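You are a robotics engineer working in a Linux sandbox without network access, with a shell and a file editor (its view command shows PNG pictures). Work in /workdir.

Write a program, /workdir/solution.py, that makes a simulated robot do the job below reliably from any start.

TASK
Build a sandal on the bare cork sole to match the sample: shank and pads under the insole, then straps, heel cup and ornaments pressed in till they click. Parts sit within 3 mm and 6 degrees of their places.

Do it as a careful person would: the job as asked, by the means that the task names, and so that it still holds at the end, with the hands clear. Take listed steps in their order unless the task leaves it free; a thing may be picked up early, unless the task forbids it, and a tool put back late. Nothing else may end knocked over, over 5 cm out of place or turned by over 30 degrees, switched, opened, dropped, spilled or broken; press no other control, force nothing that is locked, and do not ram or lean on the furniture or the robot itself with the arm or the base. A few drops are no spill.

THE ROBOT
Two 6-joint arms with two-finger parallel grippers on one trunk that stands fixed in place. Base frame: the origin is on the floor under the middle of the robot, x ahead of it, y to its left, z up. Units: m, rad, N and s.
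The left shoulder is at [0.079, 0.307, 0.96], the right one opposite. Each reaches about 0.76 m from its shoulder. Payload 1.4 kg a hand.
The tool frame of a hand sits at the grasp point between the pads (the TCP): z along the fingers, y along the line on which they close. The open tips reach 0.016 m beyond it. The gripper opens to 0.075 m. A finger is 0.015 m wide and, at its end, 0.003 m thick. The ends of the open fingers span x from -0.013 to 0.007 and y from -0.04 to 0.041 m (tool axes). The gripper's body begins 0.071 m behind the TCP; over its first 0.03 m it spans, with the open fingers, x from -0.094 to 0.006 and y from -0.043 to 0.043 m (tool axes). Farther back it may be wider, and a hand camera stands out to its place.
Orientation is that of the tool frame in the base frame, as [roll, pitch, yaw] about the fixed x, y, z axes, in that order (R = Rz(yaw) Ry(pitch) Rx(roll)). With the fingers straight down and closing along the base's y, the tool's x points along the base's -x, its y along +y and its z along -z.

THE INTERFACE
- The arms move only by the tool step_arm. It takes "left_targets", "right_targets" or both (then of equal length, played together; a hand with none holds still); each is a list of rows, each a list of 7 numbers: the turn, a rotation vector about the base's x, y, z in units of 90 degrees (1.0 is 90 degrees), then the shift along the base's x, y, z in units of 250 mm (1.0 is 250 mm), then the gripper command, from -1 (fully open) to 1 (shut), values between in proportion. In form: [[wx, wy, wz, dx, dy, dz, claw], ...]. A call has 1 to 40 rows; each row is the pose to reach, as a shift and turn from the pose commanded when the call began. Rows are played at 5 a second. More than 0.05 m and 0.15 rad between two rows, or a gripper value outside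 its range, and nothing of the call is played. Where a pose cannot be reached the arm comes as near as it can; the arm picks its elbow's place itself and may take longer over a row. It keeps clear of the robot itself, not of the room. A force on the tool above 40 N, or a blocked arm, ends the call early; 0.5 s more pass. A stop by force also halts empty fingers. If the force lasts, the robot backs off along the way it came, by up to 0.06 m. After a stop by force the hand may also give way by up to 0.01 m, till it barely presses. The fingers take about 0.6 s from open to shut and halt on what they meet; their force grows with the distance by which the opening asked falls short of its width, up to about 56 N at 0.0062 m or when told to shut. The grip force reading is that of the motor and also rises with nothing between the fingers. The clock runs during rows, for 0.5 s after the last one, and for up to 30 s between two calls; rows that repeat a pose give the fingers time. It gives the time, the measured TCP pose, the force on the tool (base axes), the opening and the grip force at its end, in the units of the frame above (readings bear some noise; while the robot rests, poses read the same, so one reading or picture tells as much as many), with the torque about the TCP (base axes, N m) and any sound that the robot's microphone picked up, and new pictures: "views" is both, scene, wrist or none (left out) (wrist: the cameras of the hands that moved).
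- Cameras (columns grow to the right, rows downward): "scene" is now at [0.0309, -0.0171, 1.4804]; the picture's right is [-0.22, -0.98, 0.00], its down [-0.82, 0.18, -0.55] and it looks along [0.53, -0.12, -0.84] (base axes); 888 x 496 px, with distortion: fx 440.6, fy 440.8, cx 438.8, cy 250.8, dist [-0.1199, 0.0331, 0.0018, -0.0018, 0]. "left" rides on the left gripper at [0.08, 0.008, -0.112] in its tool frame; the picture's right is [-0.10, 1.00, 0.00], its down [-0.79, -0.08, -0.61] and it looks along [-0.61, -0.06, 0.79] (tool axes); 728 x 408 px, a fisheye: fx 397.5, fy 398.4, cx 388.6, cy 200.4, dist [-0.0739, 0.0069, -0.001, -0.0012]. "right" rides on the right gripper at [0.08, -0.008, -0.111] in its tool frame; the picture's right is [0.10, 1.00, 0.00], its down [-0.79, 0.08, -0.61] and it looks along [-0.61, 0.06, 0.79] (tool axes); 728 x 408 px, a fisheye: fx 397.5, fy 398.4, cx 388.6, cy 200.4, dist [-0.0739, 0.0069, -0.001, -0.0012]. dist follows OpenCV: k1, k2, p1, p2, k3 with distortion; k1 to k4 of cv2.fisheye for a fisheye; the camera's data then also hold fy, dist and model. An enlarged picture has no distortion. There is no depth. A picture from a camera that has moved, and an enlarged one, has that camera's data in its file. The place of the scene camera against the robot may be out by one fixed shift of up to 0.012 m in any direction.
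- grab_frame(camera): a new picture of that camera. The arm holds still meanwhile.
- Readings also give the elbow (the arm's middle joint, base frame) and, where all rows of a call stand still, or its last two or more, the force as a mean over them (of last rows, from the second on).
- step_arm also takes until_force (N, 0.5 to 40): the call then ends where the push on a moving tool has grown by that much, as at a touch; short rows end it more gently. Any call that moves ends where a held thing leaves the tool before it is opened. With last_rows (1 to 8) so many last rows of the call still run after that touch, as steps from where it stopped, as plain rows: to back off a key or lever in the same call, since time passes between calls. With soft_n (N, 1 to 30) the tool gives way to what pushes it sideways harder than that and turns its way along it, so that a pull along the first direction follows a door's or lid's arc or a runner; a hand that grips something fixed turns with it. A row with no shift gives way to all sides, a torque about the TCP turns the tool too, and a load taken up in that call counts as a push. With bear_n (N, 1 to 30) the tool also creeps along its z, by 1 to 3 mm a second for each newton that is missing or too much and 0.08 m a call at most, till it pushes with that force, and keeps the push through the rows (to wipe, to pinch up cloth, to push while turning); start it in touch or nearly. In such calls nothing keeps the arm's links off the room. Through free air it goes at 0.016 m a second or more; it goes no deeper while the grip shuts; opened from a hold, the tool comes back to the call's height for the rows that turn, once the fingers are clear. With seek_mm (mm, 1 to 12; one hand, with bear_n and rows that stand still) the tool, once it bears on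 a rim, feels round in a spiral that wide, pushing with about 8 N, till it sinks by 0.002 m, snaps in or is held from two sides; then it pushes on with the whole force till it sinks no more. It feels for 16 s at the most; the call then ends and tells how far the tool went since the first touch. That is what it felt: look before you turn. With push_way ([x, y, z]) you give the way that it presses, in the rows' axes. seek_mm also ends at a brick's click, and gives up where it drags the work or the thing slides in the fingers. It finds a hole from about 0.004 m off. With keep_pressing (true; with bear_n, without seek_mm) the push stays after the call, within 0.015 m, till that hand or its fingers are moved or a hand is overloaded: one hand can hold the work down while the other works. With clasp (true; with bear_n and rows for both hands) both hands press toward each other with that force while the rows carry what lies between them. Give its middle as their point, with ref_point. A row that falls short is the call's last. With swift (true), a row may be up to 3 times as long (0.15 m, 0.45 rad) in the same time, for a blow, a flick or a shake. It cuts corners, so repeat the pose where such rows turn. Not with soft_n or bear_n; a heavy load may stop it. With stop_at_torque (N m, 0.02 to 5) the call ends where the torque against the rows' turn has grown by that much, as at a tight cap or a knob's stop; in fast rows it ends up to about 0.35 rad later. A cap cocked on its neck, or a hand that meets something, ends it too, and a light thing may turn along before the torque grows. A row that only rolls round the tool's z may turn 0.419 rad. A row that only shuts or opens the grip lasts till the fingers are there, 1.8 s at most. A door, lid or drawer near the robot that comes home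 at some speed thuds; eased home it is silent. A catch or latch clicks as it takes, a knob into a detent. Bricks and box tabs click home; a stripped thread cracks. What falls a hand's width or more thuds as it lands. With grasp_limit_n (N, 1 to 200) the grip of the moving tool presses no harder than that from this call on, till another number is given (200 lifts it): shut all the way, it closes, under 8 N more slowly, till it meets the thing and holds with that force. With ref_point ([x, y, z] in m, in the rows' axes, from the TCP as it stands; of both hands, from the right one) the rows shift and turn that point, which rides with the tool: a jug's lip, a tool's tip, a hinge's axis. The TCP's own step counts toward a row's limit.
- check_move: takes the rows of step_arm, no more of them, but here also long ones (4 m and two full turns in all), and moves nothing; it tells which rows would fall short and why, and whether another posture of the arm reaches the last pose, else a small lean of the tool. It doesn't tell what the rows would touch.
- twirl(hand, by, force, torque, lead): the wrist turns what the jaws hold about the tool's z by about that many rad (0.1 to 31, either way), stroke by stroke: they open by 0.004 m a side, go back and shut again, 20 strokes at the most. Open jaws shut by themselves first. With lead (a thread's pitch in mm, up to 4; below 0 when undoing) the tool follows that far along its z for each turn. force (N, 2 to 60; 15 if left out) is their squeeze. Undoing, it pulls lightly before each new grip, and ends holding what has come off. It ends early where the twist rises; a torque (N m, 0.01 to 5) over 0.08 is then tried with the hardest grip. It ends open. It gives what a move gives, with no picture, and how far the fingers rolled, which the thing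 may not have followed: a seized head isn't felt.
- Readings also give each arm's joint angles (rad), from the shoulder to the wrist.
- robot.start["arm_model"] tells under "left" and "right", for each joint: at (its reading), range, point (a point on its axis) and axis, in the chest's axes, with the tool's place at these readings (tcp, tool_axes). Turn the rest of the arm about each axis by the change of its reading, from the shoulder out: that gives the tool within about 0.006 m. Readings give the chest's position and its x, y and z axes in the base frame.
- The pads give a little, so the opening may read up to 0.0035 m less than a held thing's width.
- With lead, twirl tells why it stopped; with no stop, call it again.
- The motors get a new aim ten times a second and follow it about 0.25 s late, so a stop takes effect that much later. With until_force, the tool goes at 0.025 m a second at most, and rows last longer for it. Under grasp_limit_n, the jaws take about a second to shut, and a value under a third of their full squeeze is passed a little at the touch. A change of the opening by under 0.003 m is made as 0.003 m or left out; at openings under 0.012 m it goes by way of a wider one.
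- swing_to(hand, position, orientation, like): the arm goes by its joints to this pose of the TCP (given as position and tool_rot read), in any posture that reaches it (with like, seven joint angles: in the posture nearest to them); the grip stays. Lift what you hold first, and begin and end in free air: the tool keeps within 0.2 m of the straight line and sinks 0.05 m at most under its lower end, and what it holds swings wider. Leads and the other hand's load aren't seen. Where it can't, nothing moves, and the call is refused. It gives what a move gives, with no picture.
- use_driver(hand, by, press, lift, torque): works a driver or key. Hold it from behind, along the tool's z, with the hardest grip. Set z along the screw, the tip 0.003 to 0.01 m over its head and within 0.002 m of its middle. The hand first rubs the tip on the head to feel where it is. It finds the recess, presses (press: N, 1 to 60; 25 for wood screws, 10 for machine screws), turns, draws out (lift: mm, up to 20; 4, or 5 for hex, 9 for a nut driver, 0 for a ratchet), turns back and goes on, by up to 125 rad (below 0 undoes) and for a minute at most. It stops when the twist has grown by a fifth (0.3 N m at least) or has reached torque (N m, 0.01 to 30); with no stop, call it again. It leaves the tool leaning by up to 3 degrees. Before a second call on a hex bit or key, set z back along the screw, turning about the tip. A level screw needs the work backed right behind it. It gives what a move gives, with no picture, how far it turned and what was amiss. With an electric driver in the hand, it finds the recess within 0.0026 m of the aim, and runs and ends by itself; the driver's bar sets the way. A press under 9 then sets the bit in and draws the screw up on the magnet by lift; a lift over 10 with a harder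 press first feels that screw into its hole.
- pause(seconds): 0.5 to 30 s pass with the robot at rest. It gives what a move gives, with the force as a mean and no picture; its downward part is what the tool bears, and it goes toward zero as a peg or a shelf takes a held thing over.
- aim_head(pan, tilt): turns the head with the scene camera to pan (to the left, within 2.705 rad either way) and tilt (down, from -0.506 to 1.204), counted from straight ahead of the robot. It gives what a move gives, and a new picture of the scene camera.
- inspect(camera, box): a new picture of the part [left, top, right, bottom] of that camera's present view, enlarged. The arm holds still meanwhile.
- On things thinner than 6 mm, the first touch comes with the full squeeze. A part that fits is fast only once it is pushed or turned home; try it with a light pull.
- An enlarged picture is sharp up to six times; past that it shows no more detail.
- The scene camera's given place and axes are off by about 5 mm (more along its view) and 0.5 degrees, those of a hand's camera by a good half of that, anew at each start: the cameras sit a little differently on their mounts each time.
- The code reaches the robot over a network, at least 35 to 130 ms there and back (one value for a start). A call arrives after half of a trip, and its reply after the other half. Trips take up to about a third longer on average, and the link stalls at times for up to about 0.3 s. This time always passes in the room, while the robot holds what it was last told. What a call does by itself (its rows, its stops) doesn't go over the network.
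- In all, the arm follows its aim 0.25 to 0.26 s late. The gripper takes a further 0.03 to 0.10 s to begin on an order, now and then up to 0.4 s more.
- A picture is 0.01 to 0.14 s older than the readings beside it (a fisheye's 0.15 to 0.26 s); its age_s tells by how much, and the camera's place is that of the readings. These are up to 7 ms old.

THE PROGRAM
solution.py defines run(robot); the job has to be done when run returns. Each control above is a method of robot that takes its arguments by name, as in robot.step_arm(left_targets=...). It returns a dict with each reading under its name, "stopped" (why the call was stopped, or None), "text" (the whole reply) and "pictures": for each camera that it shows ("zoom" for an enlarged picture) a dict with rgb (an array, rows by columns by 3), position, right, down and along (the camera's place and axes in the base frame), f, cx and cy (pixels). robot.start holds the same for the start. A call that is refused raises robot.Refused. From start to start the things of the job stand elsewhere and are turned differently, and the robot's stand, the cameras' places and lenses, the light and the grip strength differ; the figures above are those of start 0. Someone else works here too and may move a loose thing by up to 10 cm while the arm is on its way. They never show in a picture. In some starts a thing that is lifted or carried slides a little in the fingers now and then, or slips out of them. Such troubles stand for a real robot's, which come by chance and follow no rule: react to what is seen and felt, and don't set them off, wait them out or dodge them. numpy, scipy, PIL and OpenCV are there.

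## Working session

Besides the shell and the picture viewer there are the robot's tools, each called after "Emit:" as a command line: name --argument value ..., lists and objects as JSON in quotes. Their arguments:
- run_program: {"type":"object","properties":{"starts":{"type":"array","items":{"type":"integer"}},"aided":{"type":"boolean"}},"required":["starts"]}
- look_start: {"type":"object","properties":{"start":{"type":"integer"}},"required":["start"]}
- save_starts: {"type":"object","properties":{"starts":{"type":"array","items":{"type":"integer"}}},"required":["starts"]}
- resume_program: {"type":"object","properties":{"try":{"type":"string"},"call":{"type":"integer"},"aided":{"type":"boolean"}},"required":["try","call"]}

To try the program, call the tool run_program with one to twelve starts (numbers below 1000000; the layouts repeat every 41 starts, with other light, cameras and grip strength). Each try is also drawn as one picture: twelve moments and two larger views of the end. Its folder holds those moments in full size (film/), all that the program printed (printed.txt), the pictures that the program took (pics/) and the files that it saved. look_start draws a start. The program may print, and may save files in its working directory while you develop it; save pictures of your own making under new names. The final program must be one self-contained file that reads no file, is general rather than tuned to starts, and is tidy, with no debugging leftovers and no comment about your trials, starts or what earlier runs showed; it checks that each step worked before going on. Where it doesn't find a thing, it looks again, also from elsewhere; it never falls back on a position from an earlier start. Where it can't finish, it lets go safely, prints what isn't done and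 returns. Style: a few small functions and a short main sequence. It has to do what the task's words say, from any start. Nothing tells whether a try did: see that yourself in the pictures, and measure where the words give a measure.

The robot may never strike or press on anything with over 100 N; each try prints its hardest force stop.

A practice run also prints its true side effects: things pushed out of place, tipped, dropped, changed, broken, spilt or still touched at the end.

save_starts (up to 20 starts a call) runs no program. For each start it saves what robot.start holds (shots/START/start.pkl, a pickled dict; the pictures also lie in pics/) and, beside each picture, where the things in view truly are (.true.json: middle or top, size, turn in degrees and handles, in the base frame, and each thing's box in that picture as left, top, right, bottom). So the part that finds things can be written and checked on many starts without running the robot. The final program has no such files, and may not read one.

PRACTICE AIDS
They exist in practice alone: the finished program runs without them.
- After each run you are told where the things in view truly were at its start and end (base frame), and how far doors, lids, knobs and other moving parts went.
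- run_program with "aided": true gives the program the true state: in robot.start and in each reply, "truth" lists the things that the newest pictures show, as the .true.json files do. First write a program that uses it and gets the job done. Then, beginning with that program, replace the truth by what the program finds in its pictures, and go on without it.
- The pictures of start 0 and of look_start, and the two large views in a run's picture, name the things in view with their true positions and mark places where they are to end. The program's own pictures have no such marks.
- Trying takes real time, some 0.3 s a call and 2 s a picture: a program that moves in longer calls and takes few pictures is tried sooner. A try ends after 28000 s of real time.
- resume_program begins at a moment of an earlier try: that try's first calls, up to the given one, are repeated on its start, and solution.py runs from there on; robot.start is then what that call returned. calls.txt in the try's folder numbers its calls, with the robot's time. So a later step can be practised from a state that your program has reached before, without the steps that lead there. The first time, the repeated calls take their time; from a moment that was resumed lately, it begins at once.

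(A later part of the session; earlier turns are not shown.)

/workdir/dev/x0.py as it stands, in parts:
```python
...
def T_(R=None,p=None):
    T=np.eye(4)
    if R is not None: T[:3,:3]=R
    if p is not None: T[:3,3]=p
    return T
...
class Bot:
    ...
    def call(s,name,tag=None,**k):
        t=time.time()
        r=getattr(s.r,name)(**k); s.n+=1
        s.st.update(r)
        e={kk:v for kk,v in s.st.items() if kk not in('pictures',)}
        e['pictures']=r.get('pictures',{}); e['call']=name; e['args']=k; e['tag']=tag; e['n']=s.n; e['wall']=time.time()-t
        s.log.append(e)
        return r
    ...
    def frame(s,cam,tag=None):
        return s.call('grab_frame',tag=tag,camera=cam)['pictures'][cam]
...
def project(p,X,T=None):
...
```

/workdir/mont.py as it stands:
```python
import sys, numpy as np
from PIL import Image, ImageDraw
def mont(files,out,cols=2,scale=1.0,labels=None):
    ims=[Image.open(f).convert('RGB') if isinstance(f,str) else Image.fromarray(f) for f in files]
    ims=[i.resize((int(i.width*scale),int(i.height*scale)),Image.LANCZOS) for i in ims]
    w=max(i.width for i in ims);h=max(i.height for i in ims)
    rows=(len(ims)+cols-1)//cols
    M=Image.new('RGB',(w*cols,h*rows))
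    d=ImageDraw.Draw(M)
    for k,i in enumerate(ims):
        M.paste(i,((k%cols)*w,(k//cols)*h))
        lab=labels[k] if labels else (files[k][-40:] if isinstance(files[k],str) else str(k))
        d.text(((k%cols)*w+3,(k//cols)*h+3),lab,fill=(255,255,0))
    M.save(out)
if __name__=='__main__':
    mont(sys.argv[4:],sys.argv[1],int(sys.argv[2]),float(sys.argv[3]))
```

View /workdir/v/m.png

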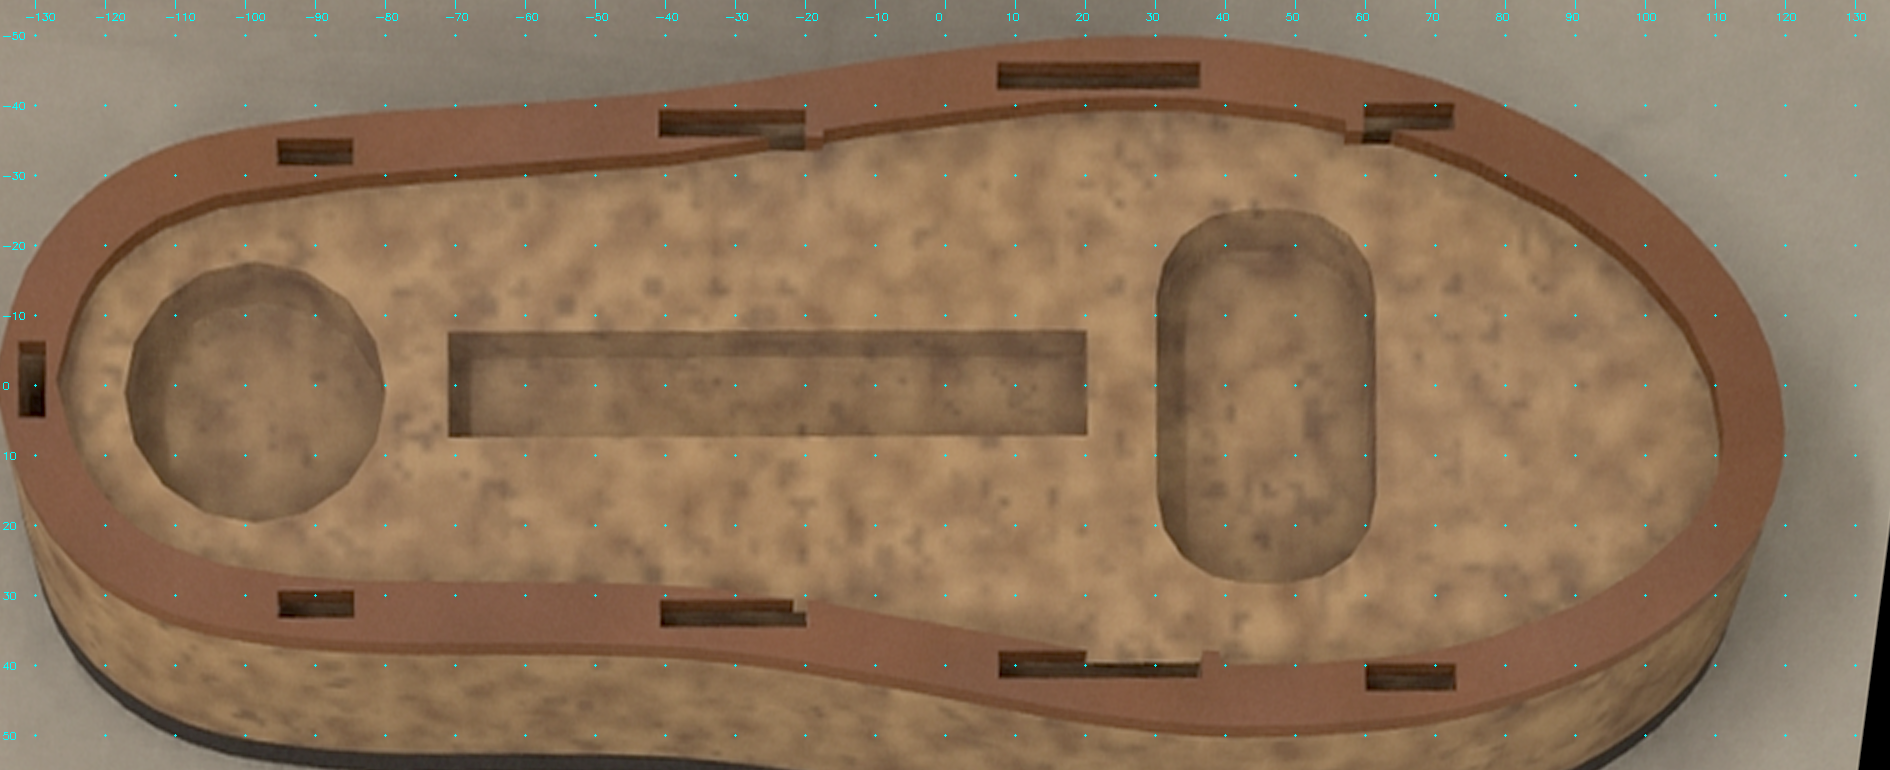

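```bash
cd /workdir; python3 - <<'E'
import pickle,sys
sys.path.insert(0,'.')
from mont import mont
import numpy as np
L=pickle.load(open('runs/010_start1/log.pkl','rb'))
E=[e for e in L if e['tag'] and e['tag'][0]=='zoom']
print([(e['n'],e['tag'][1]) for e in E])
E=[E[i] for i in (0,3,6,18,21,24,1,4,7,19,22,25)]
mont([(255*(e['pictures']['zoom']['rgb']/255.)**0.55).astype(np.uint8) for e in E],'v/m.png',3,0.7,[str(e['n']) for e in E])
E
```

```text
[(6, 'gripper'), (7, 'finger'), (8, 'own'), (10, 'gripper'), (11, 'finger'), (12, 'own'), (14, 'gripper'), (15, 'finger'), (16, 'own'), (19, 'gripper'), (20, 'finger'), (21, 'own'), (23, 'gripper'), (24, 'finger'), (25, 'own'), (27, 'gripper'), (28, 'finger'), (29, 'own'), (32, 'gripper'), (33, 'finger'), (34, 'own'), (36, 'gripper'), (37, 'finger'), (38, 'own'), (40, 'gripper'), (41, 'finger'), (42, 'own')]
```

View /workdir/v/m.png

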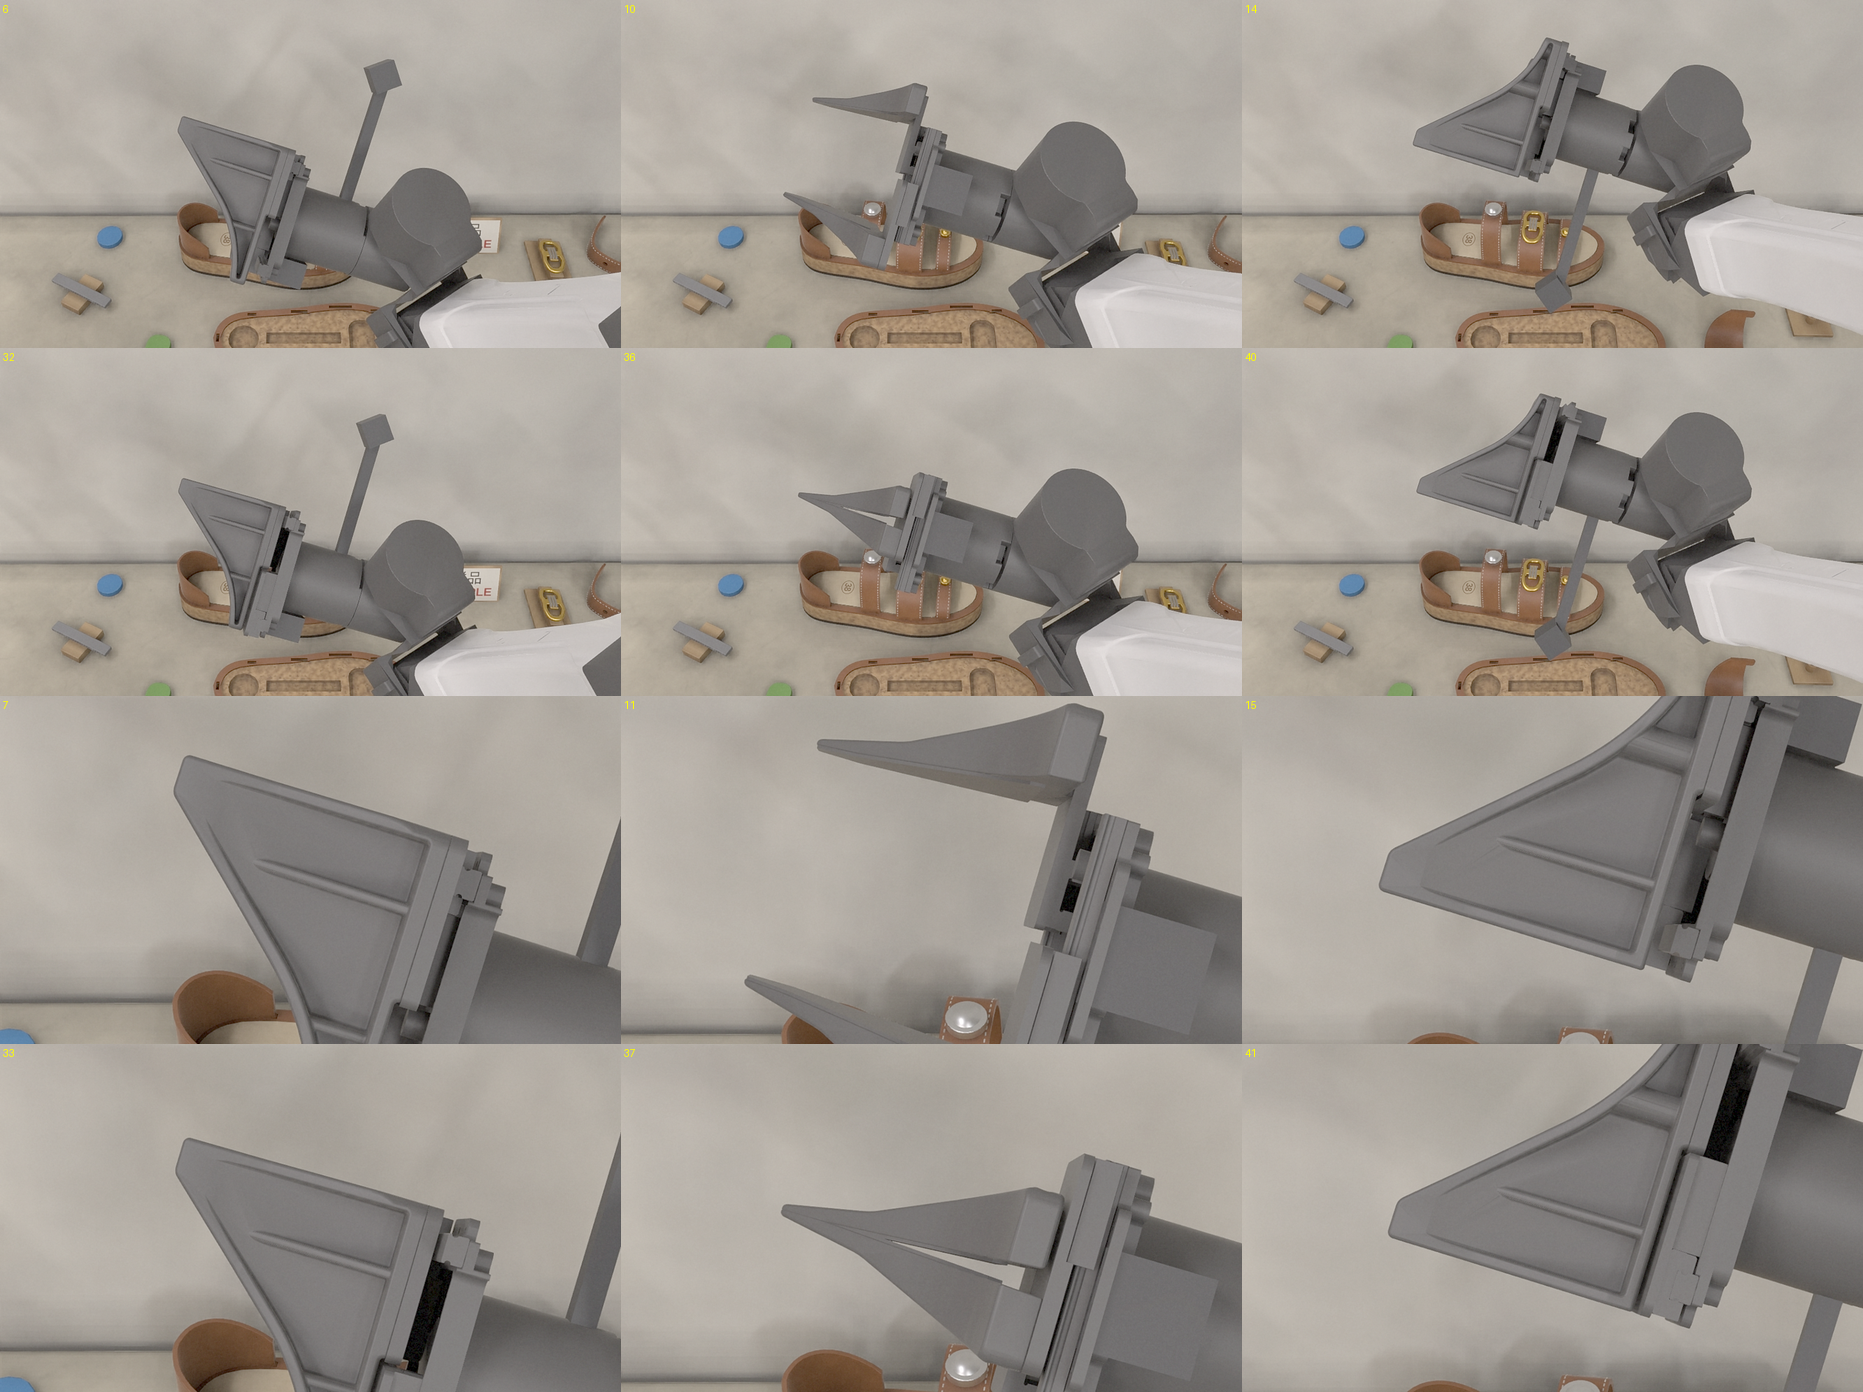

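```bash
cd /workdir; python3 - <<'E'
import sys,json; sys.path.insert(0,'dev')
from arm0 import *
from mont import mont
L={e['n']:e for e in pickle.load(open('runs/010_start1/log.pkl','rb'))}
out=[]
for n,ax,s,zr,ar,d in [(33,0,7,(-80,25),(-70,20),0),(37,1,7,(-80,25),(-45,45),0),(32,0,2.6,(-260,25),(-110,130),0),(10,1,2.6,(-260,25),(-120,120),-0.044)]:
    e=L[n];p=e['pictures']['zoom'];T=T_(Rot.from_euler('xyz',e['right_tool_rot']).as_matrix(),e['right_position'])
    Z,A=np.meshgrid(np.arange(*zr,1/s),np.arange(*ar,1/s)); P=np.zeros(Z.shape+(3,));P[...,2]=Z/1e3;P[...,ax]=A/1e3;P[...,1-ax]=d
    uv=project(p,P.reshape(-1,3)@T[:3,:3].T+T[:3,3]).reshape(Z.shape+(2,)).astype(np.float32)
    o=cv2.remap(p['rgb'],uv[...,0],uv[...,1],cv2.INTER_CUBIC);o=(255*(o/255.)**0.6).astype(np.uint8)
    st=10 if s>5 else 20
    for k in range(zr[0],zr[1],st):
        cv2.putText(o,str(k),(int((k-zr[0])*s)-10,22),0,0.35,(255,0,0))
        for j in range(ar[0]//st*st,ar[1],st):
            cv2.circle(o,(int((k-zr[0])*s),int((j-ar[0])*s)),1,(255,0,0),-1);cv2.putText(o,str(j),(2,int((j-ar[0])*s)+4),0,0.35,(255,0,0))
    out.append(o)
mont(out,'v/m.png',2,1)
E
```

```text
(no output)
```

View /workdir/v/m.png

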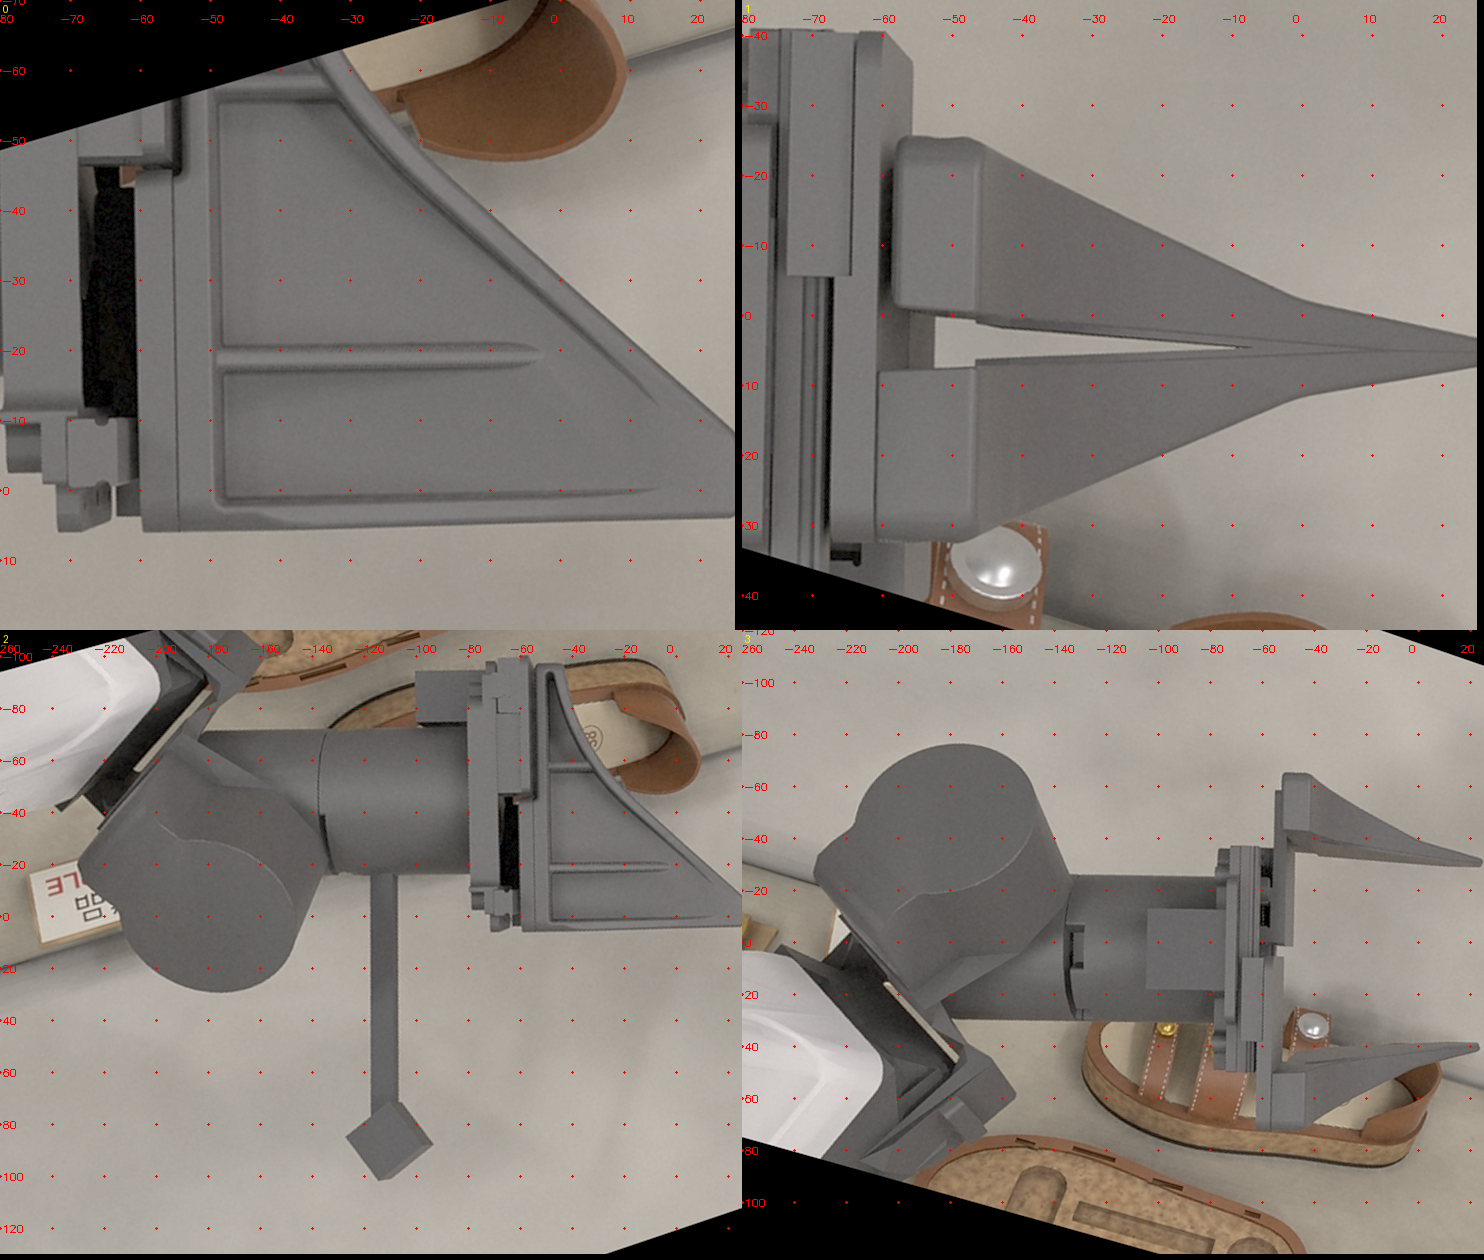

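```bash
mkdir -p /workdir/src; cd /workdir
cat > src/10_geom.py <<'E'
import itertools

import cv2
import numpy as np
from scipy import ndimage, sparse
from scipy.spatial.transform import Rotation

MM = 0.001
UP = np.array([0.0, 0.0, 1.0])


# ---------------------------------------------------------------- geometry

def turn(axis, angle):
    """Rotation matrices about axis 0, 1 or 2."""
    angle = np.asarray(angle, float)
    i, j = (axis + 1) % 3, (axis + 2) % 3
    R = np.zeros(angle.shape + (3, 3))
    R[..., axis, axis] = 1
    R[..., i, i] = R[..., j, j] = np.cos(angle)
    R[..., j, i] = np.sin(angle)
    R[..., i, j] = -np.sin(angle)
    return R


def pose(R=np.eye(3), p=(0, 0, 0)):
    R, p = np.asarray(R, float), np.asarray(p, float)
    T = np.zeros(np.broadcast_shapes(R.shape[:-2], p.shape[:-1]) + (4, 4))
    T[..., :3, :3], T[..., :3, 3], T[..., 3, 3] = R, p, 1
    return T


def shift(*p):
    return pose(p=np.ravel(p))


def inv(T):
    Rt = T[..., :3, :3].swapaxes(-1, -2)
    return pose(Rt, -(Rt @ T[..., :3, 3:])[..., 0])


def apply(T, points):
    return points @ T[..., :3, :3].swapaxes(-1, -2) + T[..., None, :3, 3]


def unit(v):
    return v / (np.linalg.norm(v, axis=-1, keepdims=True) + 1e-12)


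def rotvec(R):
    return Rotation.from_matrix(R[..., :3, :3]).as_rotvec()


def gap(A, B):
    """Shift and turn (6 numbers, in the parent's axes) that take pose B to pose A."""
    return np.r_[A[:3, 3] - B[:3, 3], rotvec(A[:3, :3] @ B[:3, :3].T)]


def nudged(T, d):
    return pose(Rotation.from_rotvec(d[3:]).as_matrix() @ T[:3, :3], T[:3, 3] + d[:3])


# ---------------------------------------------------------------- solids

TABLE, LEATHER, CORK, PIT, BLACK, BEIGE, WOOD, GOLD, SILVER, STEEL, BLUE, GREEN, FINGER = range(13)
COLOURS = np.array([
    [140, 131, 112], [112, 64, 40], [140, 102, 60], [100, 74, 46], [34, 28, 24], [172, 144, 106],
    [132, 100, 64], [150, 108, 26], [138, 136, 134], [104, 102, 102], [48, 92, 140], [66, 102, 42],
    [44, 42, 42]], float)


def area_vector(loop):
    return np.cross(loop, np.roll(loop, -1, axis=0)).sum(0) / 2


def loft(rings, material, caps=True):
    """Faces of the solid that runs through these rings of points (mm)."""
    rings = np.asarray(rings, float)
    sides = np.stack([rings[:-1], np.roll(rings[:-1], -1, 1), np.roll(rings[1:], -1, 1), rings[1:]], 2)
    loops = list(sides.reshape(-1, 4, 3)) + [rings[0][::-1], rings[-1]]
    way = 1 if sum(area_vector(loop) @ loop.mean(0) for loop in loops) > 0 else -1
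    return [(material, [loop[::way]]) for loop in (loops if caps else loops[:-2])]


def level(outline, z):
    return np.c_[outline, np.full(len(outline), z)]


def prism(outline, low, high, material, caps=True):
    return loft([level(outline, low), level(outline, high)], material, caps)


def pit(outline, low, high, material):
    """Walls of a hollow."""
    return [(material, [loop[::-1]]) for _, (loop,) in prism(outline, low, high, material, caps=False)]


def flat(outline, z, material, holes=()):
    loop = level(outline, z)
    return [(material, [loop[::1 if area_vector(loop)[2] > 0 else -1]] + [level(h, z) for h in holes])]


def oblong(w, h, x=0, y=0, r=0, steps=4):
    corners = np.array([[1, 1], [-1, 1], [-1, -1], [1, -1]]) * [w / 2 - r, h / 2 - r] + [x, y]
    if not r:
        return corners
    a = (np.arange(4)[:, None] + np.linspace(0, 1, steps + 1)) * np.pi / 2
    return (corners[:, None] + r * np.stack([np.cos(a), np.sin(a)], -1)).reshape(-1, 2)


def circle(r, x=0, y=0, n=24):
    a = np.arange(n) * 2 * np.pi / n
    return np.c_[x + r * np.cos(a), y + r * np.sin(a)]


def normals_of(line):
    d = unit(np.gradient(line, axis=0))
    return np.c_[d[:, 1], -d[:, 0]]


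class Solid:
    """Flat faces with their colours, and the edges where they meet."""

    def __init__(self, faces):
        self.material = np.array([m for m, _ in faces])
        self.normal = unit(np.array([area_vector(loops[0]) for _, loops in faces]))
        self.anchor = np.array([loops[0].mean(0) for _, loops in faces]) * MM
        loops = [(f, loop) for f, (_, ls) in enumerate(faces) for loop in ls]
        ends = np.concatenate([np.stack([loop, np.roll(loop, -1, 0)], 1) for _, loop in loops])
        owner = np.concatenate([np.full(len(loop), f) for f, loop in loops])
        ids = np.unique(ends.reshape(-1, 3).round(4) + 0.0, axis=0, return_inverse=True)[1].reshape(-1, 2)
        _, self.first, edge = np.unique(np.sort(ids, 1), axis=0, return_index=True, return_inverse=True)
        self.ends = ends[self.first] * MM
        self.sides = np.stack([owner[self.first]] * 2, 1)
        self.sides[edge.ravel(), 1] = owner
        self.rims = sparse.csr_matrix((np.ones(len(owner), np.float32), (owner, edge.ravel())))
        a, b = self.sides.T
        self.sharp = (a == b) | (self.material[a] != self.material[b]) | ((self.normal[a] * self.normal[b]).sum(1) < 0.8)
        self.points = np.unique(self.ends.reshape(-1, 3), axis=0)
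        self.low, self.high = self.points.min(0), self.points.max(0)
        self.middle = (self.low + self.high) / 2
        self.radius = np.linalg.norm(self.points - self.middle, axis=1).max()

    def hit(self, T, rays):
        """Depth and face met by each ray (x, y at depth 1) of a camera in whose frame this lies at T."""
        depth, face = np.full(len(rays), np.inf), np.full(len(rays), -1)
        ends = apply(T, self.ends)
        if ends[..., 2].max() < 0.02:
            return depth, face
        ends = (ends[..., :2] / np.maximum(ends[..., 2:], 0.005)).astype(np.float32)
        near = np.flatnonzero(((rays >= ends.min((0, 1))) & (rays <= ends.max((0, 1)))).all(1))
        (x0, y0), (x1, y1) = ends.transpose(1, 2, 0)[..., None]
        x, y = rays[near].T.astype(np.float32)
        crossed = ((y0 > y) != (y1 > y)) & (((x1 - x0) * (y - y0) > (y1 - y0) * (x - x0)) == (y1 > y0))
        normal = self.normal @ T[:3, :3].T
        offset = (normal * apply(T, self.anchor)).sum(1)
        front = np.flatnonzero(offset < 0)
        f, r = np.nonzero((self.rims[front] @ crossed.astype(np.float32)).astype(np.int8) & 1)
        f, r = front[f], near[r]
        z = np.abs(offset[f] / ((normal[f, :2] * rays[r]).sum(1) + normal[f, 2] + 1e-12))
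        order = np.argsort(-z)
        depth[r[order]], face[r[order]] = z[order], f[order]
        return depth, face
E
cat > src/30_vision.py <<'E'


# ---------------------------------------------------------------- seeing

def tone(rgb):
    """Brightness, redness and yellowness, such that light and colour cast only add to them."""
    r, g, b = np.moveaxis(np.log(np.asarray(rgb, np.float32) + 6), -1, 0)
    return np.stack([0.35 * (r + g + b) / 3, 1.3 * (r - g), 0.9 * (g - b)], -1).astype(np.float32)


TONES = tone(COLOURS)


class Picture:
    """A picture without distortion and its camera's pose in some frame."""

    def __init__(self, shot, T=None):
        self.T = pose(np.c_[shot["right"], shot["down"], shot["along"]], shot["position"]) if T is None else T
        self.f, self.centre = shot["f"], np.array([shot["cx"], shot["cy"]]) - 0.5
        self.rgb = np.asarray(shot["rgb"])
        self.size = np.array(self.rgb.shape[1::-1])
        self.blurs = {}

    def tones(self, blur):
        if blur not in self.blurs:
            self.blurs[blur] = tone(cv2.GaussianBlur(self.rgb.astype(np.float32), (0, 0), blur))
        return self.blurs[blur]

    def pixels(self, points):
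        local = (points - self.T[:3, 3]) @ self.T[:3, :3]
        return local[..., :2] / np.maximum(local[..., 2:], 1e-3) * self.f + self.centre

    def read(self, pixels, blur):
        x, y = np.moveaxis(pixels.astype(np.float32), -1, 0)
        return cv2.remap(self.tones(blur), x, y, cv2.INTER_LINEAR, borderMode=cv2.BORDER_REPLICATE)


class Outline:
    """Points on the visible edges of a solid, with the change of tone to be expected across each."""

    def __init__(self, picture, solid, T, others=(), count=400, margin=3):
        view = inv(picture.T)
        local = view @ T
        front = ((inv(local)[:3, 3] - solid.anchor) * solid.normal).sum(1) > 0
        a, b = front[solid.sides.T]
        edges = np.flatnonzero((a != b) | (a & solid.sharp))
        ends = picture.pixels(apply(T, solid.ends[edges]))
        along = ends[:, 1] - ends[:, 0]
        run = np.r_[0, np.cumsum(np.minimum(np.linalg.norm(along, axis=1), 1000))]
        at = np.arange(0.5, count) / count * run[-1]
        k = np.searchsorted(run, at) - 1
        edge, part = edges[k], (at - run[k]) / (run[k + 1] - run[k])
        points = solid.ends[edge, 0] + part[:, None] * (solid.ends[edge, 1] - solid.ends[edge, 0])
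        depth, pixels = apply(local, points)[:, 2], picture.pixels(apply(T, points))
        normal = unit(along[k])[:, ::-1] * [1, -1]
        rays = (np.r_[pixels - 0.05 * normal, pixels + 0.05 * normal] - picture.centre) / picture.f
        z, face = solid.hit(local, rays)
        own = face >= 0
        material = np.where(own, solid.material[face], TABLE)
        for other, place in others:
            z2, face2 = other.hit(view @ place, rays)
            nearer = z2 < z
            z[nearer], material[nearer], own[nearer] = z2[nearer], other.material[face2[nearer]], False
        z, own, material, face = (v.reshape(2, -1) for v in (z, own, material, face))
        on = own & (np.abs(z - depth) < 0.6 * MM)
        smooth = on.all(0) & (material[0] == material[1]) & (solid.normal[face].prod(0).sum(1) > 0.8)
        inside = ((pixels > margin) & (pixels < picture.size - margin)).all(1)
        keep = on.any(0) & (z.min(0) > depth - 0.6 * MM) & ~smooth & inside & (depth > 0.02)
        self.edge, self.part, self.points, self.normal = edge[keep], part[keep], points[keep], normal[keep]
        self.pixels, self.material, self.on = pixels[keep], material[:, keep], on[:, keep]
        self.change = TONES[self.material[1]] - TONES[self.material[0]]
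        self.plain = np.linalg.norm(self.change, axis=1) < 0.05
        self.change[self.plain] = [0.1, 0, 0]
        self.spacing = run[-1] / count

    def strength(self, step):
        """How well steps of tone, one set for each point, agree with those expected: 0 to 1."""
        shape = (-1,) + (1,) * (step.ndim - 2)
        size = np.linalg.norm(self.change, axis=1).reshape(shape)
        seen = np.einsum("n...k,nk->n...", step, unit(self.change).astype(np.float32))
        seen = np.where(self.plain.reshape(shape), np.abs(step[..., 0]), seen)
        return np.maximum(seen, 0) / (np.abs(seen) + 0.25 * size + 0.03)

    def measure(self, picture, reach):
        """Offset of the best edge within reach (pixels) along each point's normal, and its strength."""
        blur = 0.8 if reach < 10 else 1.5
        stride = max(0.5, reach / 16)
        s = np.arange(-reach, reach + 0.01, stride)
        line = self.pixels[:, None] + s[:, None] * self.normal[:, None]
        n, t = self.normal[:, None], self.normal[:, None, ::-1] * [1, -1]
        step = sum(picture.read(line + 1.3 * blur * n + k * t, blur) - picture.read(line - 1.3 * blur * n + k * t, blur)
                   for k in (-1.5, 0, 1.5)) / 3
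        power = self.strength(step)
        peak = (power[:, 1:-1] >= power[:, :-2]) & (power[:, 1:-1] > power[:, 2:])
        best = np.argmax(peak * power[:, 1:-1] * (1 - 0.35 * (s[1:-1] / reach) ** 2), axis=1)
        rows = np.arange(len(best))
        a, b, c = (power[rows, best + i] for i in range(3))
        offset = s[best + 1] + stride * np.clip(0.5 * (a - c) / np.minimum(a - 2 * b + c, -1e-6), -1, 1)
        return offset, b * peak[rows, best]


def slopes(picture, outline, T):
    """Pixels by which each outline point moves along its normal for a nudge of the pose T."""
    world = apply(T, outline.points)
    local = (world - picture.T[:3, 3]) @ picture.T[:3, :3]
    n = outline.normal
    g = np.c_[n, -(n * local[:, :2]).sum(1) / local[:, 2]] * (picture.f / local[:, 2:]) @ picture.T[:3, :3].T
    return np.c_[g, np.cross(world - T[:3, 3], g)]


def slide(picture, outline, reach):
    """The shift in the picture, up to reach pixels, at which the outline fits best, and how well."""
    stride = max(1.5, reach / 20)
    s = np.arange(-reach, reach + 0.01, stride)
    grid = np.stack(np.meshgrid(s, s), -1).reshape(-1, 2)
    blur = round(0.7 * stride * 2) / 2
    at, n = outline.pixels[:, None] + grid, 1.5 * blur * outline.normal[:, None]
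    power = outline.strength(picture.read(at + n, blur) - picture.read(at - n, blur))
    weight = np.where(outline.plain, 0.3, 1.0)
    score = weight @ power / weight.sum() * (1 - 0.1 * (grid ** 2).sum(1) / reach ** 2)
    return grid[score.argmax()], score.max()


class Fit:
    """The pose of a solid that best explains the edges in some pictures, given a guess and its spread."""

    def __init__(self, views, solid, guess, spread, reaches=(16, 8, 4, 3), start=None, count=500):
        self.T = guess if start is None else start
        prior = np.diag(1 / np.square(spread)) if np.ndim(spread) == 1 else spread
        self.quality, self.info, self.seen = 0.0, prior, 0
        for reach in reaches:
            outlines = [(p, Outline(p, solid, self.T, others, count)) for p, others in views]
            outlines = [(p, o) for p, o in outlines if len(o.points)]
            if sum(len(o.points) for _, o in outlines) < 15:
                self.quality = 0.0
                return
            J = np.concatenate([slopes(p, o, self.T) for p, o in outlines])
            offset, power = np.concatenate([o.measure(p, reach) for p, o in outlines], axis=1)
            plain = np.concatenate([o.plain for _, o in outlines])
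            density = np.concatenate([np.full(len(o.points), min(1, o.spacing / 12)) for _, o in outlines])
            trust = np.clip(power / 0.6, 0, 1) ** 2 * np.where(plain, 0.3, 1) * density
            d, pull = np.zeros(6), gap(guess, self.T)
            for scale in reach * np.geomspace(0.6, 0.2, 6):
                w = trust / (1 + ((offset - J @ d) / scale) ** 2) ** 2 / (0.7 * scale) ** 2
                self.info = J.T @ (w[:, None] * J) + prior
                d = np.linalg.solve(self.info, J.T @ (w * offset) + prior @ pull)
            self.T = nudged(self.T, d)
            good = (np.abs(offset - J @ d) < 1.5) & (power > 0.3)
            self.quality, self.seen = np.average(good, weights=np.where(plain, 0.1, 1)), len(good)
E
cat > build.py <<'E'
import glob,sys
fs=sorted(glob.glob('/workdir/src/*.py'))
s=''.join(open(f).read() for f in fs)
open('/workdir/sol.py','w').write(s)
if len(sys.argv)>1: open('/workdir/solution.py','w').write(s)
E
python3 build.py
cat > dev/ba.py <<'E'
import sys,pickle,json; sys.path[:0]=['/workdir','/workdir/dev']
from sol import *
from mont import mont
np.set_printoptions(precision=3,suppress=True,linewidth=200)
def load(run): return pickle.load(open(f'/workdir/runs/{run}/log.pkl','rb'))
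def toolT(e,h): return pose(Rotation.from_euler('xyz',e[h+'_tool_rot']).as_matrix(),e[h+'_position'])
def raw_ends(faces): return np.concatenate([np.stack([l,np.roll(l,-1,0)],1) for _,ls in faces for l in ls])*MM
def draw(p,solid,T,others=(),scale=1,crop=True,pad=25,count=900,gamma=0.7):
    o=Outline(p,solid,T,others,count); im=(255*(p.rgb/255.)**gamma).astype(np.uint8); px=o.pixels
    off,pw=o.measure(p,3) if len(px) else ([],[])
    if crop and len(px):
        lo=np.maximum(px.min(0)-pad,0).astype(int); hi=np.minimum(px.max(0)+pad,p.size).astype(int); im=im[lo[1]:hi[1],lo[0]:hi[0]]; px=px-lo
    if scale>20: scale=scale/max(im.shape)
    im=cv2.resize(im,None,fx=scale,fy=scale,interpolation=cv2.INTER_CUBIC)
    for x,a,b in zip((px+0.5)*scale-0.5,off,pw):
        cv2.circle(im,tuple((x*16).astype(int)),12,(0,255,0) if abs(a)<1 and b>0.3 else (255,0,255),-1,cv2.LINE_AA,4)
    return im
def coarse(p,solid,T,reach=60,others=()):
    o=Outline(p,solid,T,others,200,margin=-40); d,s=slide(p,o,reach)
    c=apply(T,solid.middle[None])[0]; z=apply(inv(p.T),c[None])[0,2]
    # turn about the camera
    v=c-p.T[:3,3]; v2=v+p.T[:3,:2]@d*z/p.f; R=Rotation.align_vectors([v2],[v])[0].as_matrix()
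    return pose(R,p.T[:3,3]-R@p.T[:3,3])@T,s
def bundle(build,x0,sig,views,reaches=(8,6,4,3,3),count=1500,extra=None,x=None,plainw=0.3):
    """views: list of dict(p,T,guess,spread,others)"""
    x0=np.array(x0,float); x=x0.copy() if x is None else np.array(x,float); sig=np.array(sig,float); n=len(x)
    for reach in reaches:
        faces=build(x); S=Solid(faces); E0=raw_ends(faces)[S.first]
        dE=np.stack([(raw_ends(build(x+np.eye(n)[i]*1e-4))[S.first]-E0)/1e-4 for i in range(n)],-1)
        rows=[]
        for v in views:
            o=Outline(v['p'],S,v['T'],v.get('others',()),count); J=slopes(v['p'],o,v['T']); off,pw=o.measure(v['p'],reach)
            dP=dE[o.edge,0]*(1-o.part[:,None,None])+dE[o.edge,1]*o.part[:,None,None]
            Jx=np.einsum('nk,nkp->np',J[:,:3]@v['T'][:3,:3],dP)
            rows.append((J,Jx,off,np.clip(pw/0.6,0,1)**2*np.where(o.plain,plainw,1)*min(1,o.spacing/8)))
        m=len(views); d=np.zeros(n+6*m)
        for scale in reach*np.geomspace(0.6,0.2,6):
            H=np.zeros((n+6*m,)*2); g=np.zeros(n+6*m); H[:n,:n]=np.diag(1/sig**2); g[:n]=(x0-x)/sig**2
            if extra is not None:
                r0=extra(x); A=np.stack([(extra(x+np.eye(n)[i]*1e-4)-r0)/1e-4 for i in range(n)],-1); H[:n,:n]+=A.T@A; g[:n]-=A.T@r0
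            res=[]
            for k,(J,Jx,off,tr) in enumerate(rows):
                idx=np.r_[np.arange(n),n+6*k+np.arange(6)]; A=np.c_[Jx,J]; r=off-A@d[idx]; w=tr/(1+(r/scale)**2)**2/(0.7*scale)**2
                H[np.ix_(idx,idx)]+=A.T@(w[:,None]*A); g[idx]+=A.T@(w*off); P=1/np.square(views[k]['spread'])
                H[idx[n:],idx[n:]]+=P; g[idx[n:]]+=P*gap(views[k]['guess'],views[k]['T']); res.append((np.average(np.abs(r)<1,weights=tr+1e-9),np.sqrt(np.average(r**2,weights=w+1e-12))))
            d=np.linalg.solve(H,g)
        x+=d[:n]
        for k,v in enumerate(views): v['T']=nudged(v['T'],d[n+6*k:n+6*k+6])
        print('reach',reach,'inl/rms',np.mean(res,0),'dx',np.abs(d[:n]).max().round(3),flush=True)
    print(np.array(res)[:,0].round(2))
    return x,np.sqrt(np.diag(np.linalg.inv(H))[:n])
E
cat > dev/m_sole.py <<'E'
from ba import *
from scipy.interpolate import CubicSpline
# frame: x across (towards robot at yaw 180), y to the toe, z up from the table; read from the rectified view (y+7.5)
out=np.array([(-135,0),(-133.5,-10),(-129.5,-20),(-122,-28.5),(-112,-33.5),(-100,-36.3),(-80,-38.8),(-60,-40.2),(-40,-42),(-20,-44.5),(0,-47.7),(15,-49.3),(30,-50),(45,-49),(60,-46.3),(75,-41.7),(90,-34.5),(103,-25.5),(113,-14.5),(118.3,-4),(120,7),(118,17),(113,26),(103,34.7),(90,41.5),(75,46),(60,48.2),(45,48.8),(30,48),(15,46),(0,43.3),(-20,39.7),(-40,37.6),(-60,37),(-80,37),(-100,35.5),(-112,32.5),(-122,27.5),(-129.5,19.5),(-133.5,10)])
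inn=np.array([(-127,0),(-125.5,-8),(-122,-16),(-114,-23),(-104,-27),(-80,-30.2),(-60,-31.5),(-40,-33.2),(-20,-35.8),(0,-39),(15,-40.5),(30,-41),(45,-40),(58,-37.8),(72,-33.5),(85,-27.5),(97,-19.5),(105.5,-10.5),(110,-1),(111,8),(109,15),(105,21.5),(97,28),(86,33.5),(72,37.7),(60,39.3),(45,39.8),(30,39),(15,37),(0,34.3),(-20,30.7),(-40,28.7),(-60,28.2),(-80,28.2),(-100,26.5),(-110,24),(-117,20),(-122,15),(-125.5,7.5)])
conv=lambda a: np.c_[a[:,1]+0.6,a[:,0]+7.5]
out,inn=conv(out),conv(inn)
def cn(l):
    d=unit(np.roll(l,-1,0)-np.roll(l,1,0)); n=np.c_[d[:,1],-d[:,0]]
    return n*np.sign(area_vector(level(l,0))[2])
no,ni=cn(out),cn(inn)
def smooth(l,k=2):
    t=np.r_[0,np.arange(1,len(l)+1)]; s=np.r_[0,np.cumsum(np.linalg.norm(np.roll(l,-1,0)-l,axis=1))]
    return CubicSpline(s,np.r_[l,l[:1]],bc_type='periodic')(np.interp(np.arange(len(l)*k)/k,t,s))
P=dict(top=34,band=32,sole=4,taper=0.01,floor=30,
 hx0=0,hy0=-123,hx1=-32.6,hx2=31.9,hy=-82.5,ix1=-36.8,ix2=33.2,iy=-23,wx1=-43.6,wx2=40.4,wy=29.5,tx1=-37.7,tx2=42.3,ty=73.8,
 sw=3.8,lh=10.8,li=20.8,lw=28.8,lt=12.8,
 px=0,py=-91.5,pr=18.7,kx=-1,ky=-18,kw=15.4,kl=91.4,fx=0.5,fy=53.5,fw=53.4,fl=31.4,fr=13,pd=9,kd=6,fd=9)
K=list(P)
def build(x):
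    p=dict(zip(K,x)); o=smooth(out+no*x[len(K):len(K)+len(out),None]); i=inn+ni*x[len(K)+len(out):,None]; n=cn(o)
    sl=[oblong(p['lh'],p['sw'],p['hx0'],p['hy0'])]+[oblong(p['sw'],p['l'+k],p[k+'x'+j],p[k+'y']) for k in 'hiwt' for j in '12']
    pk=[circle(p['pr'],p['px'],p['py'],16),oblong(p['kw'],p['kl'],p['kx'],p['ky']),oblong(p['fw'],p['fl'],p['fx'],p['fy'],p['fr'])]
    b=o-n*p['taper']
    F=loft([level(b,0),level(b,p['sole'])],BLACK,False)+loft([level(b,p['sole']),level(o,p['band'])],CORK,False)+prism(o,p['band'],p['top'],LEATHER,False)
    F+=flat(o,p['top'],LEATHER,[i]+sl)+pit(i,p['floor'],p['top'],LEATHER)+flat(i,p['floor'],CORK,pk)
    for s in sl: F+=pit(s,24,p['top'],BLACK)+flat(s,24,BLACK)
    for s,d in zip(pk,('pd','kd','fd')): F+=pit(s,p['floor']-p[d],p['floor'],PIT)+flat(s,p['floor']-p[d],PIT)
    return F
x0=np.r_[list(P.values()),np.zeros(len(out)+len(inn))]
if __name__=='__main__':
    import time
    S=Solid(build(x0)); T0=pose(turn(2,np.pi),[0.469,-0.041,0.74]); views=[]
    for e in load('009_start1'):
        if e['tag'] and e['tag'][:2]==('zoom','cork sole'):
            p=Picture(e['pictures']['zoom']); t=time.time(); T,s=coarse(p,S,T0,50); t1=time.time(); sp=[.02]*3+[.1]*3
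            f=Fit([(p,())],S,T0,sp,(16,12,8,6,4,3),T); print(e['n'],e['tag'][2],round(s,2),round(f.quality,2),gap(f.T,T0)*[1e3,1e3,1e3,57,57,57],round(t1-t,2),round(time.time()-t1,2))
            views.append(dict(p=p,T=f.T,guess=T0,spread=sp,n=e['n']))
    sig=np.ones(len(x0))*1.0; sig[0]=0.001
    def extra(x):
        o=smooth(out+no*x[len(K):len(K)+len(out),None]); lo,hi=o.min(0),o.max(0)
        return np.r_[(hi[1]-lo[1]-254)/0.02,(hi+lo)/0.02,(x[K.index('hx0')]-x[K.index('px')])*0]
    x,sd=bundle(build,x0,sig,views,extra=extra)
    print({k:(round(float(a),2),round(float(b),2)) for k,a,b in zip(K,x,sd)})
    pickle.dump((x,[(v['n'],v['T']) for v in views]),open('/workdir/dev/sole.pkl','wb'))
    S=Solid(build(x)); print(S.low,S.high)
    mont([draw(v['p'],S,v['T'],scale=900,count=1500) for v in views[0:22:7]],'/workdir/v/m.png',2,1)
E
cd dev; python3 m_sole.py
```

```text
6 left 0.48 0.77 [2.147 6.846 1.679 0.269 2.29  1.159] 0.06 0.09
11 left 0.4 0.57 [-4.227  3.151 -2.089 -0.092  1.779  1.451] 0.03 0.08
15 left 0.47 0.58 [-2.463  5.417 -2.28  -0.243  0.163  1.098] 0.03 0.08
19 left 0.38 0.73 [-0.601 10.937 -0.347  0.851  1.262  1.638] 0.03 0.08
23 left 0.39 0.75 [1.62  9.016 0.012 0.011 2.376 1.502] 0.05 0.08
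27 left 0.38 0.76 [-2.443  6.179 -1.612  0.086  3.23   1.299] 0.04 0.08
31 left 0.28 0.59 [-4.788  5.051 -7.473 -0.185  1.428  1.39 ] 0.04 0.09
35 left 0.35 0.63 [-3.001  0.943  2.723 -0.278  2.778  1.345] 0.03 0.08
39 left 0.33 0.34 [-4.42   3.565  1.7    0.003  0.799  1.053] 0.03 0.08
43 left 0.44 0.69 [-1.946 -0.498  3.076 -0.844  2.815  1.397] 0.03 0.08
47 left 0.42 0.45 [-3.288  2.329 -0.536 -0.491  0.769  0.453] 0.03 0.09
66 right 0.53 0.82 [-1.223  1.4    1.704  1.453  0.524 -0.556] 0.04 0.11
70 right 0.42 0.64 [ 3.58   2.88   2.676  1.782 -1.807 -0.519] 0.04 0.08
74 right 0.36 0.63 [ 4.786  5.311  4.66   1.954 -2.271 -0.566] 0.04 0.12
78 right 0.38 0.68 [-0.327  1.183  2.528  1.951 -1.305 -0.953] 0.04 0.1
82 right 0.38 0.77 [ 7.103  7.623  3.211  2.27  -1.265 -0.787] 0.04 0.09
86 right 0.5 0.74 [-6.062 10.663 -3.531  2.78   0.249 -0.588] 0.04 0.09
90 right 0.41 0.76 [ 2.524 11.665  2.928  2.615  0.526 -0.844] 0.04 0.08
94 right 0.41 0.7 [ 6.968  7.947  5.635  1.852 -0.833 -0.773] 0.03 0.09
98 right 0.32 0.56 [-0.94   4.064  2.751  2.286 -2.006 -0.395] 0.03 0.09
102 right 0.37 0.63 [ 8.103  5.996  7.377  2.127 -2.21  -0.561] 0.03 0.09
106 right 0.42 0.68 [ 1.962 -1.906  2.956  2.992 -1.049 -0.729] 0.03 0.08
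110 right 0.33 0.41 [ 4.657  3.419  5.039  2.738 -1.438  0.23 ] 0.03 0.08
114 right 0.37 0.71 [-0.926 -2.273 -0.534  1.118  0.132 -1.051] 0.03 0.08
118 right 0.29 0.45 [ 3.546  3.585  3.731  1.853 -1.815 -0.625] 0.03 0.09
122 right 0.45 0.67 [-1.912 -1.657  0.132  1.182  0.282 -0.856] 0.03 0.08
126 right 0.31 0.47 [ 1.402  3.282  4.316  1.632 -1.718 -0.788] 0.03 0.08
reach 8 inl/rms [0.837 0.423] dx 1.398
reach 6 inl/rms [0.869 0.351] dx 0.445
reach 4 inl/rms [0.897 0.28 ] dx 0.317
reach 3 inl/rms [0.916 0.238] dx 0.456
reach 3 inl/rms [0.917 0.238] dx 0.226
[0.91 0.92 0.95 0.91 0.86 0.89 0.95 0.9  0.96 0.92 0.96 0.88 0.91 0.95 0.91 0.91 0.89 0.88 0.85 0.96 0.94 0.89 0.93 0.95 0.95 0.92 0.95]
{'top': (34.0, 0.0), 'band': (31.17, 0.01), 'sole': (5.06, 0.01), 'taper': (0.15, 0.01), 'floor': (31.25, 0.01), 'hx0': (-0.63, 0.06), 'hy0': (-122.71, 0.05), 'hx1': (-32.74, 0.04), 'hx2': (31.96, 0.03), 'hy': (-82.33, 0.05), 'ix1': (-36.68, 0.02), 'ix2': (33.48, 0.02), 'iy': (-23.18, 0.05), 'wx1': (-43.3, 0.02), 'wx2': (40.9, 0.02), 'wy': (29.39, 0.04), 'tx1': (-37.46, 0.04), 'tx2': (42.63, 0.03), 'ty': (73.67, 0.05), 'sw': (2.38, 0.01), 'lh': (9.74, 0.05), 'li': (19.69, 0.08), 'lw': (28.01, 0.07), 'lt': (11.16, 0.09), 'px': (-0.47, 0.02), 'py': (-91.38, 0.04), 'pr': (18.7, 0.01), 'kx': (-1.51, 0.02), 'ky': (-17.93, 0.03), 'kw': (15.1, 0.01), 'kl': (91.51, 0.03), 'fx': (0.47, 0.02), 'fy': (53.49, 0.02), 'fw': (53.51, 0.03), 'fl': (31.31, 0.02), 'fr': (12.73, 0.04), 'pd': (8.89, 0.05), 'kd': (5.96, 0.03), 'fd': (8.82, 0.05)}
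[-0.049 -0.127  0.   ] [0.049 0.127 0.034]
```

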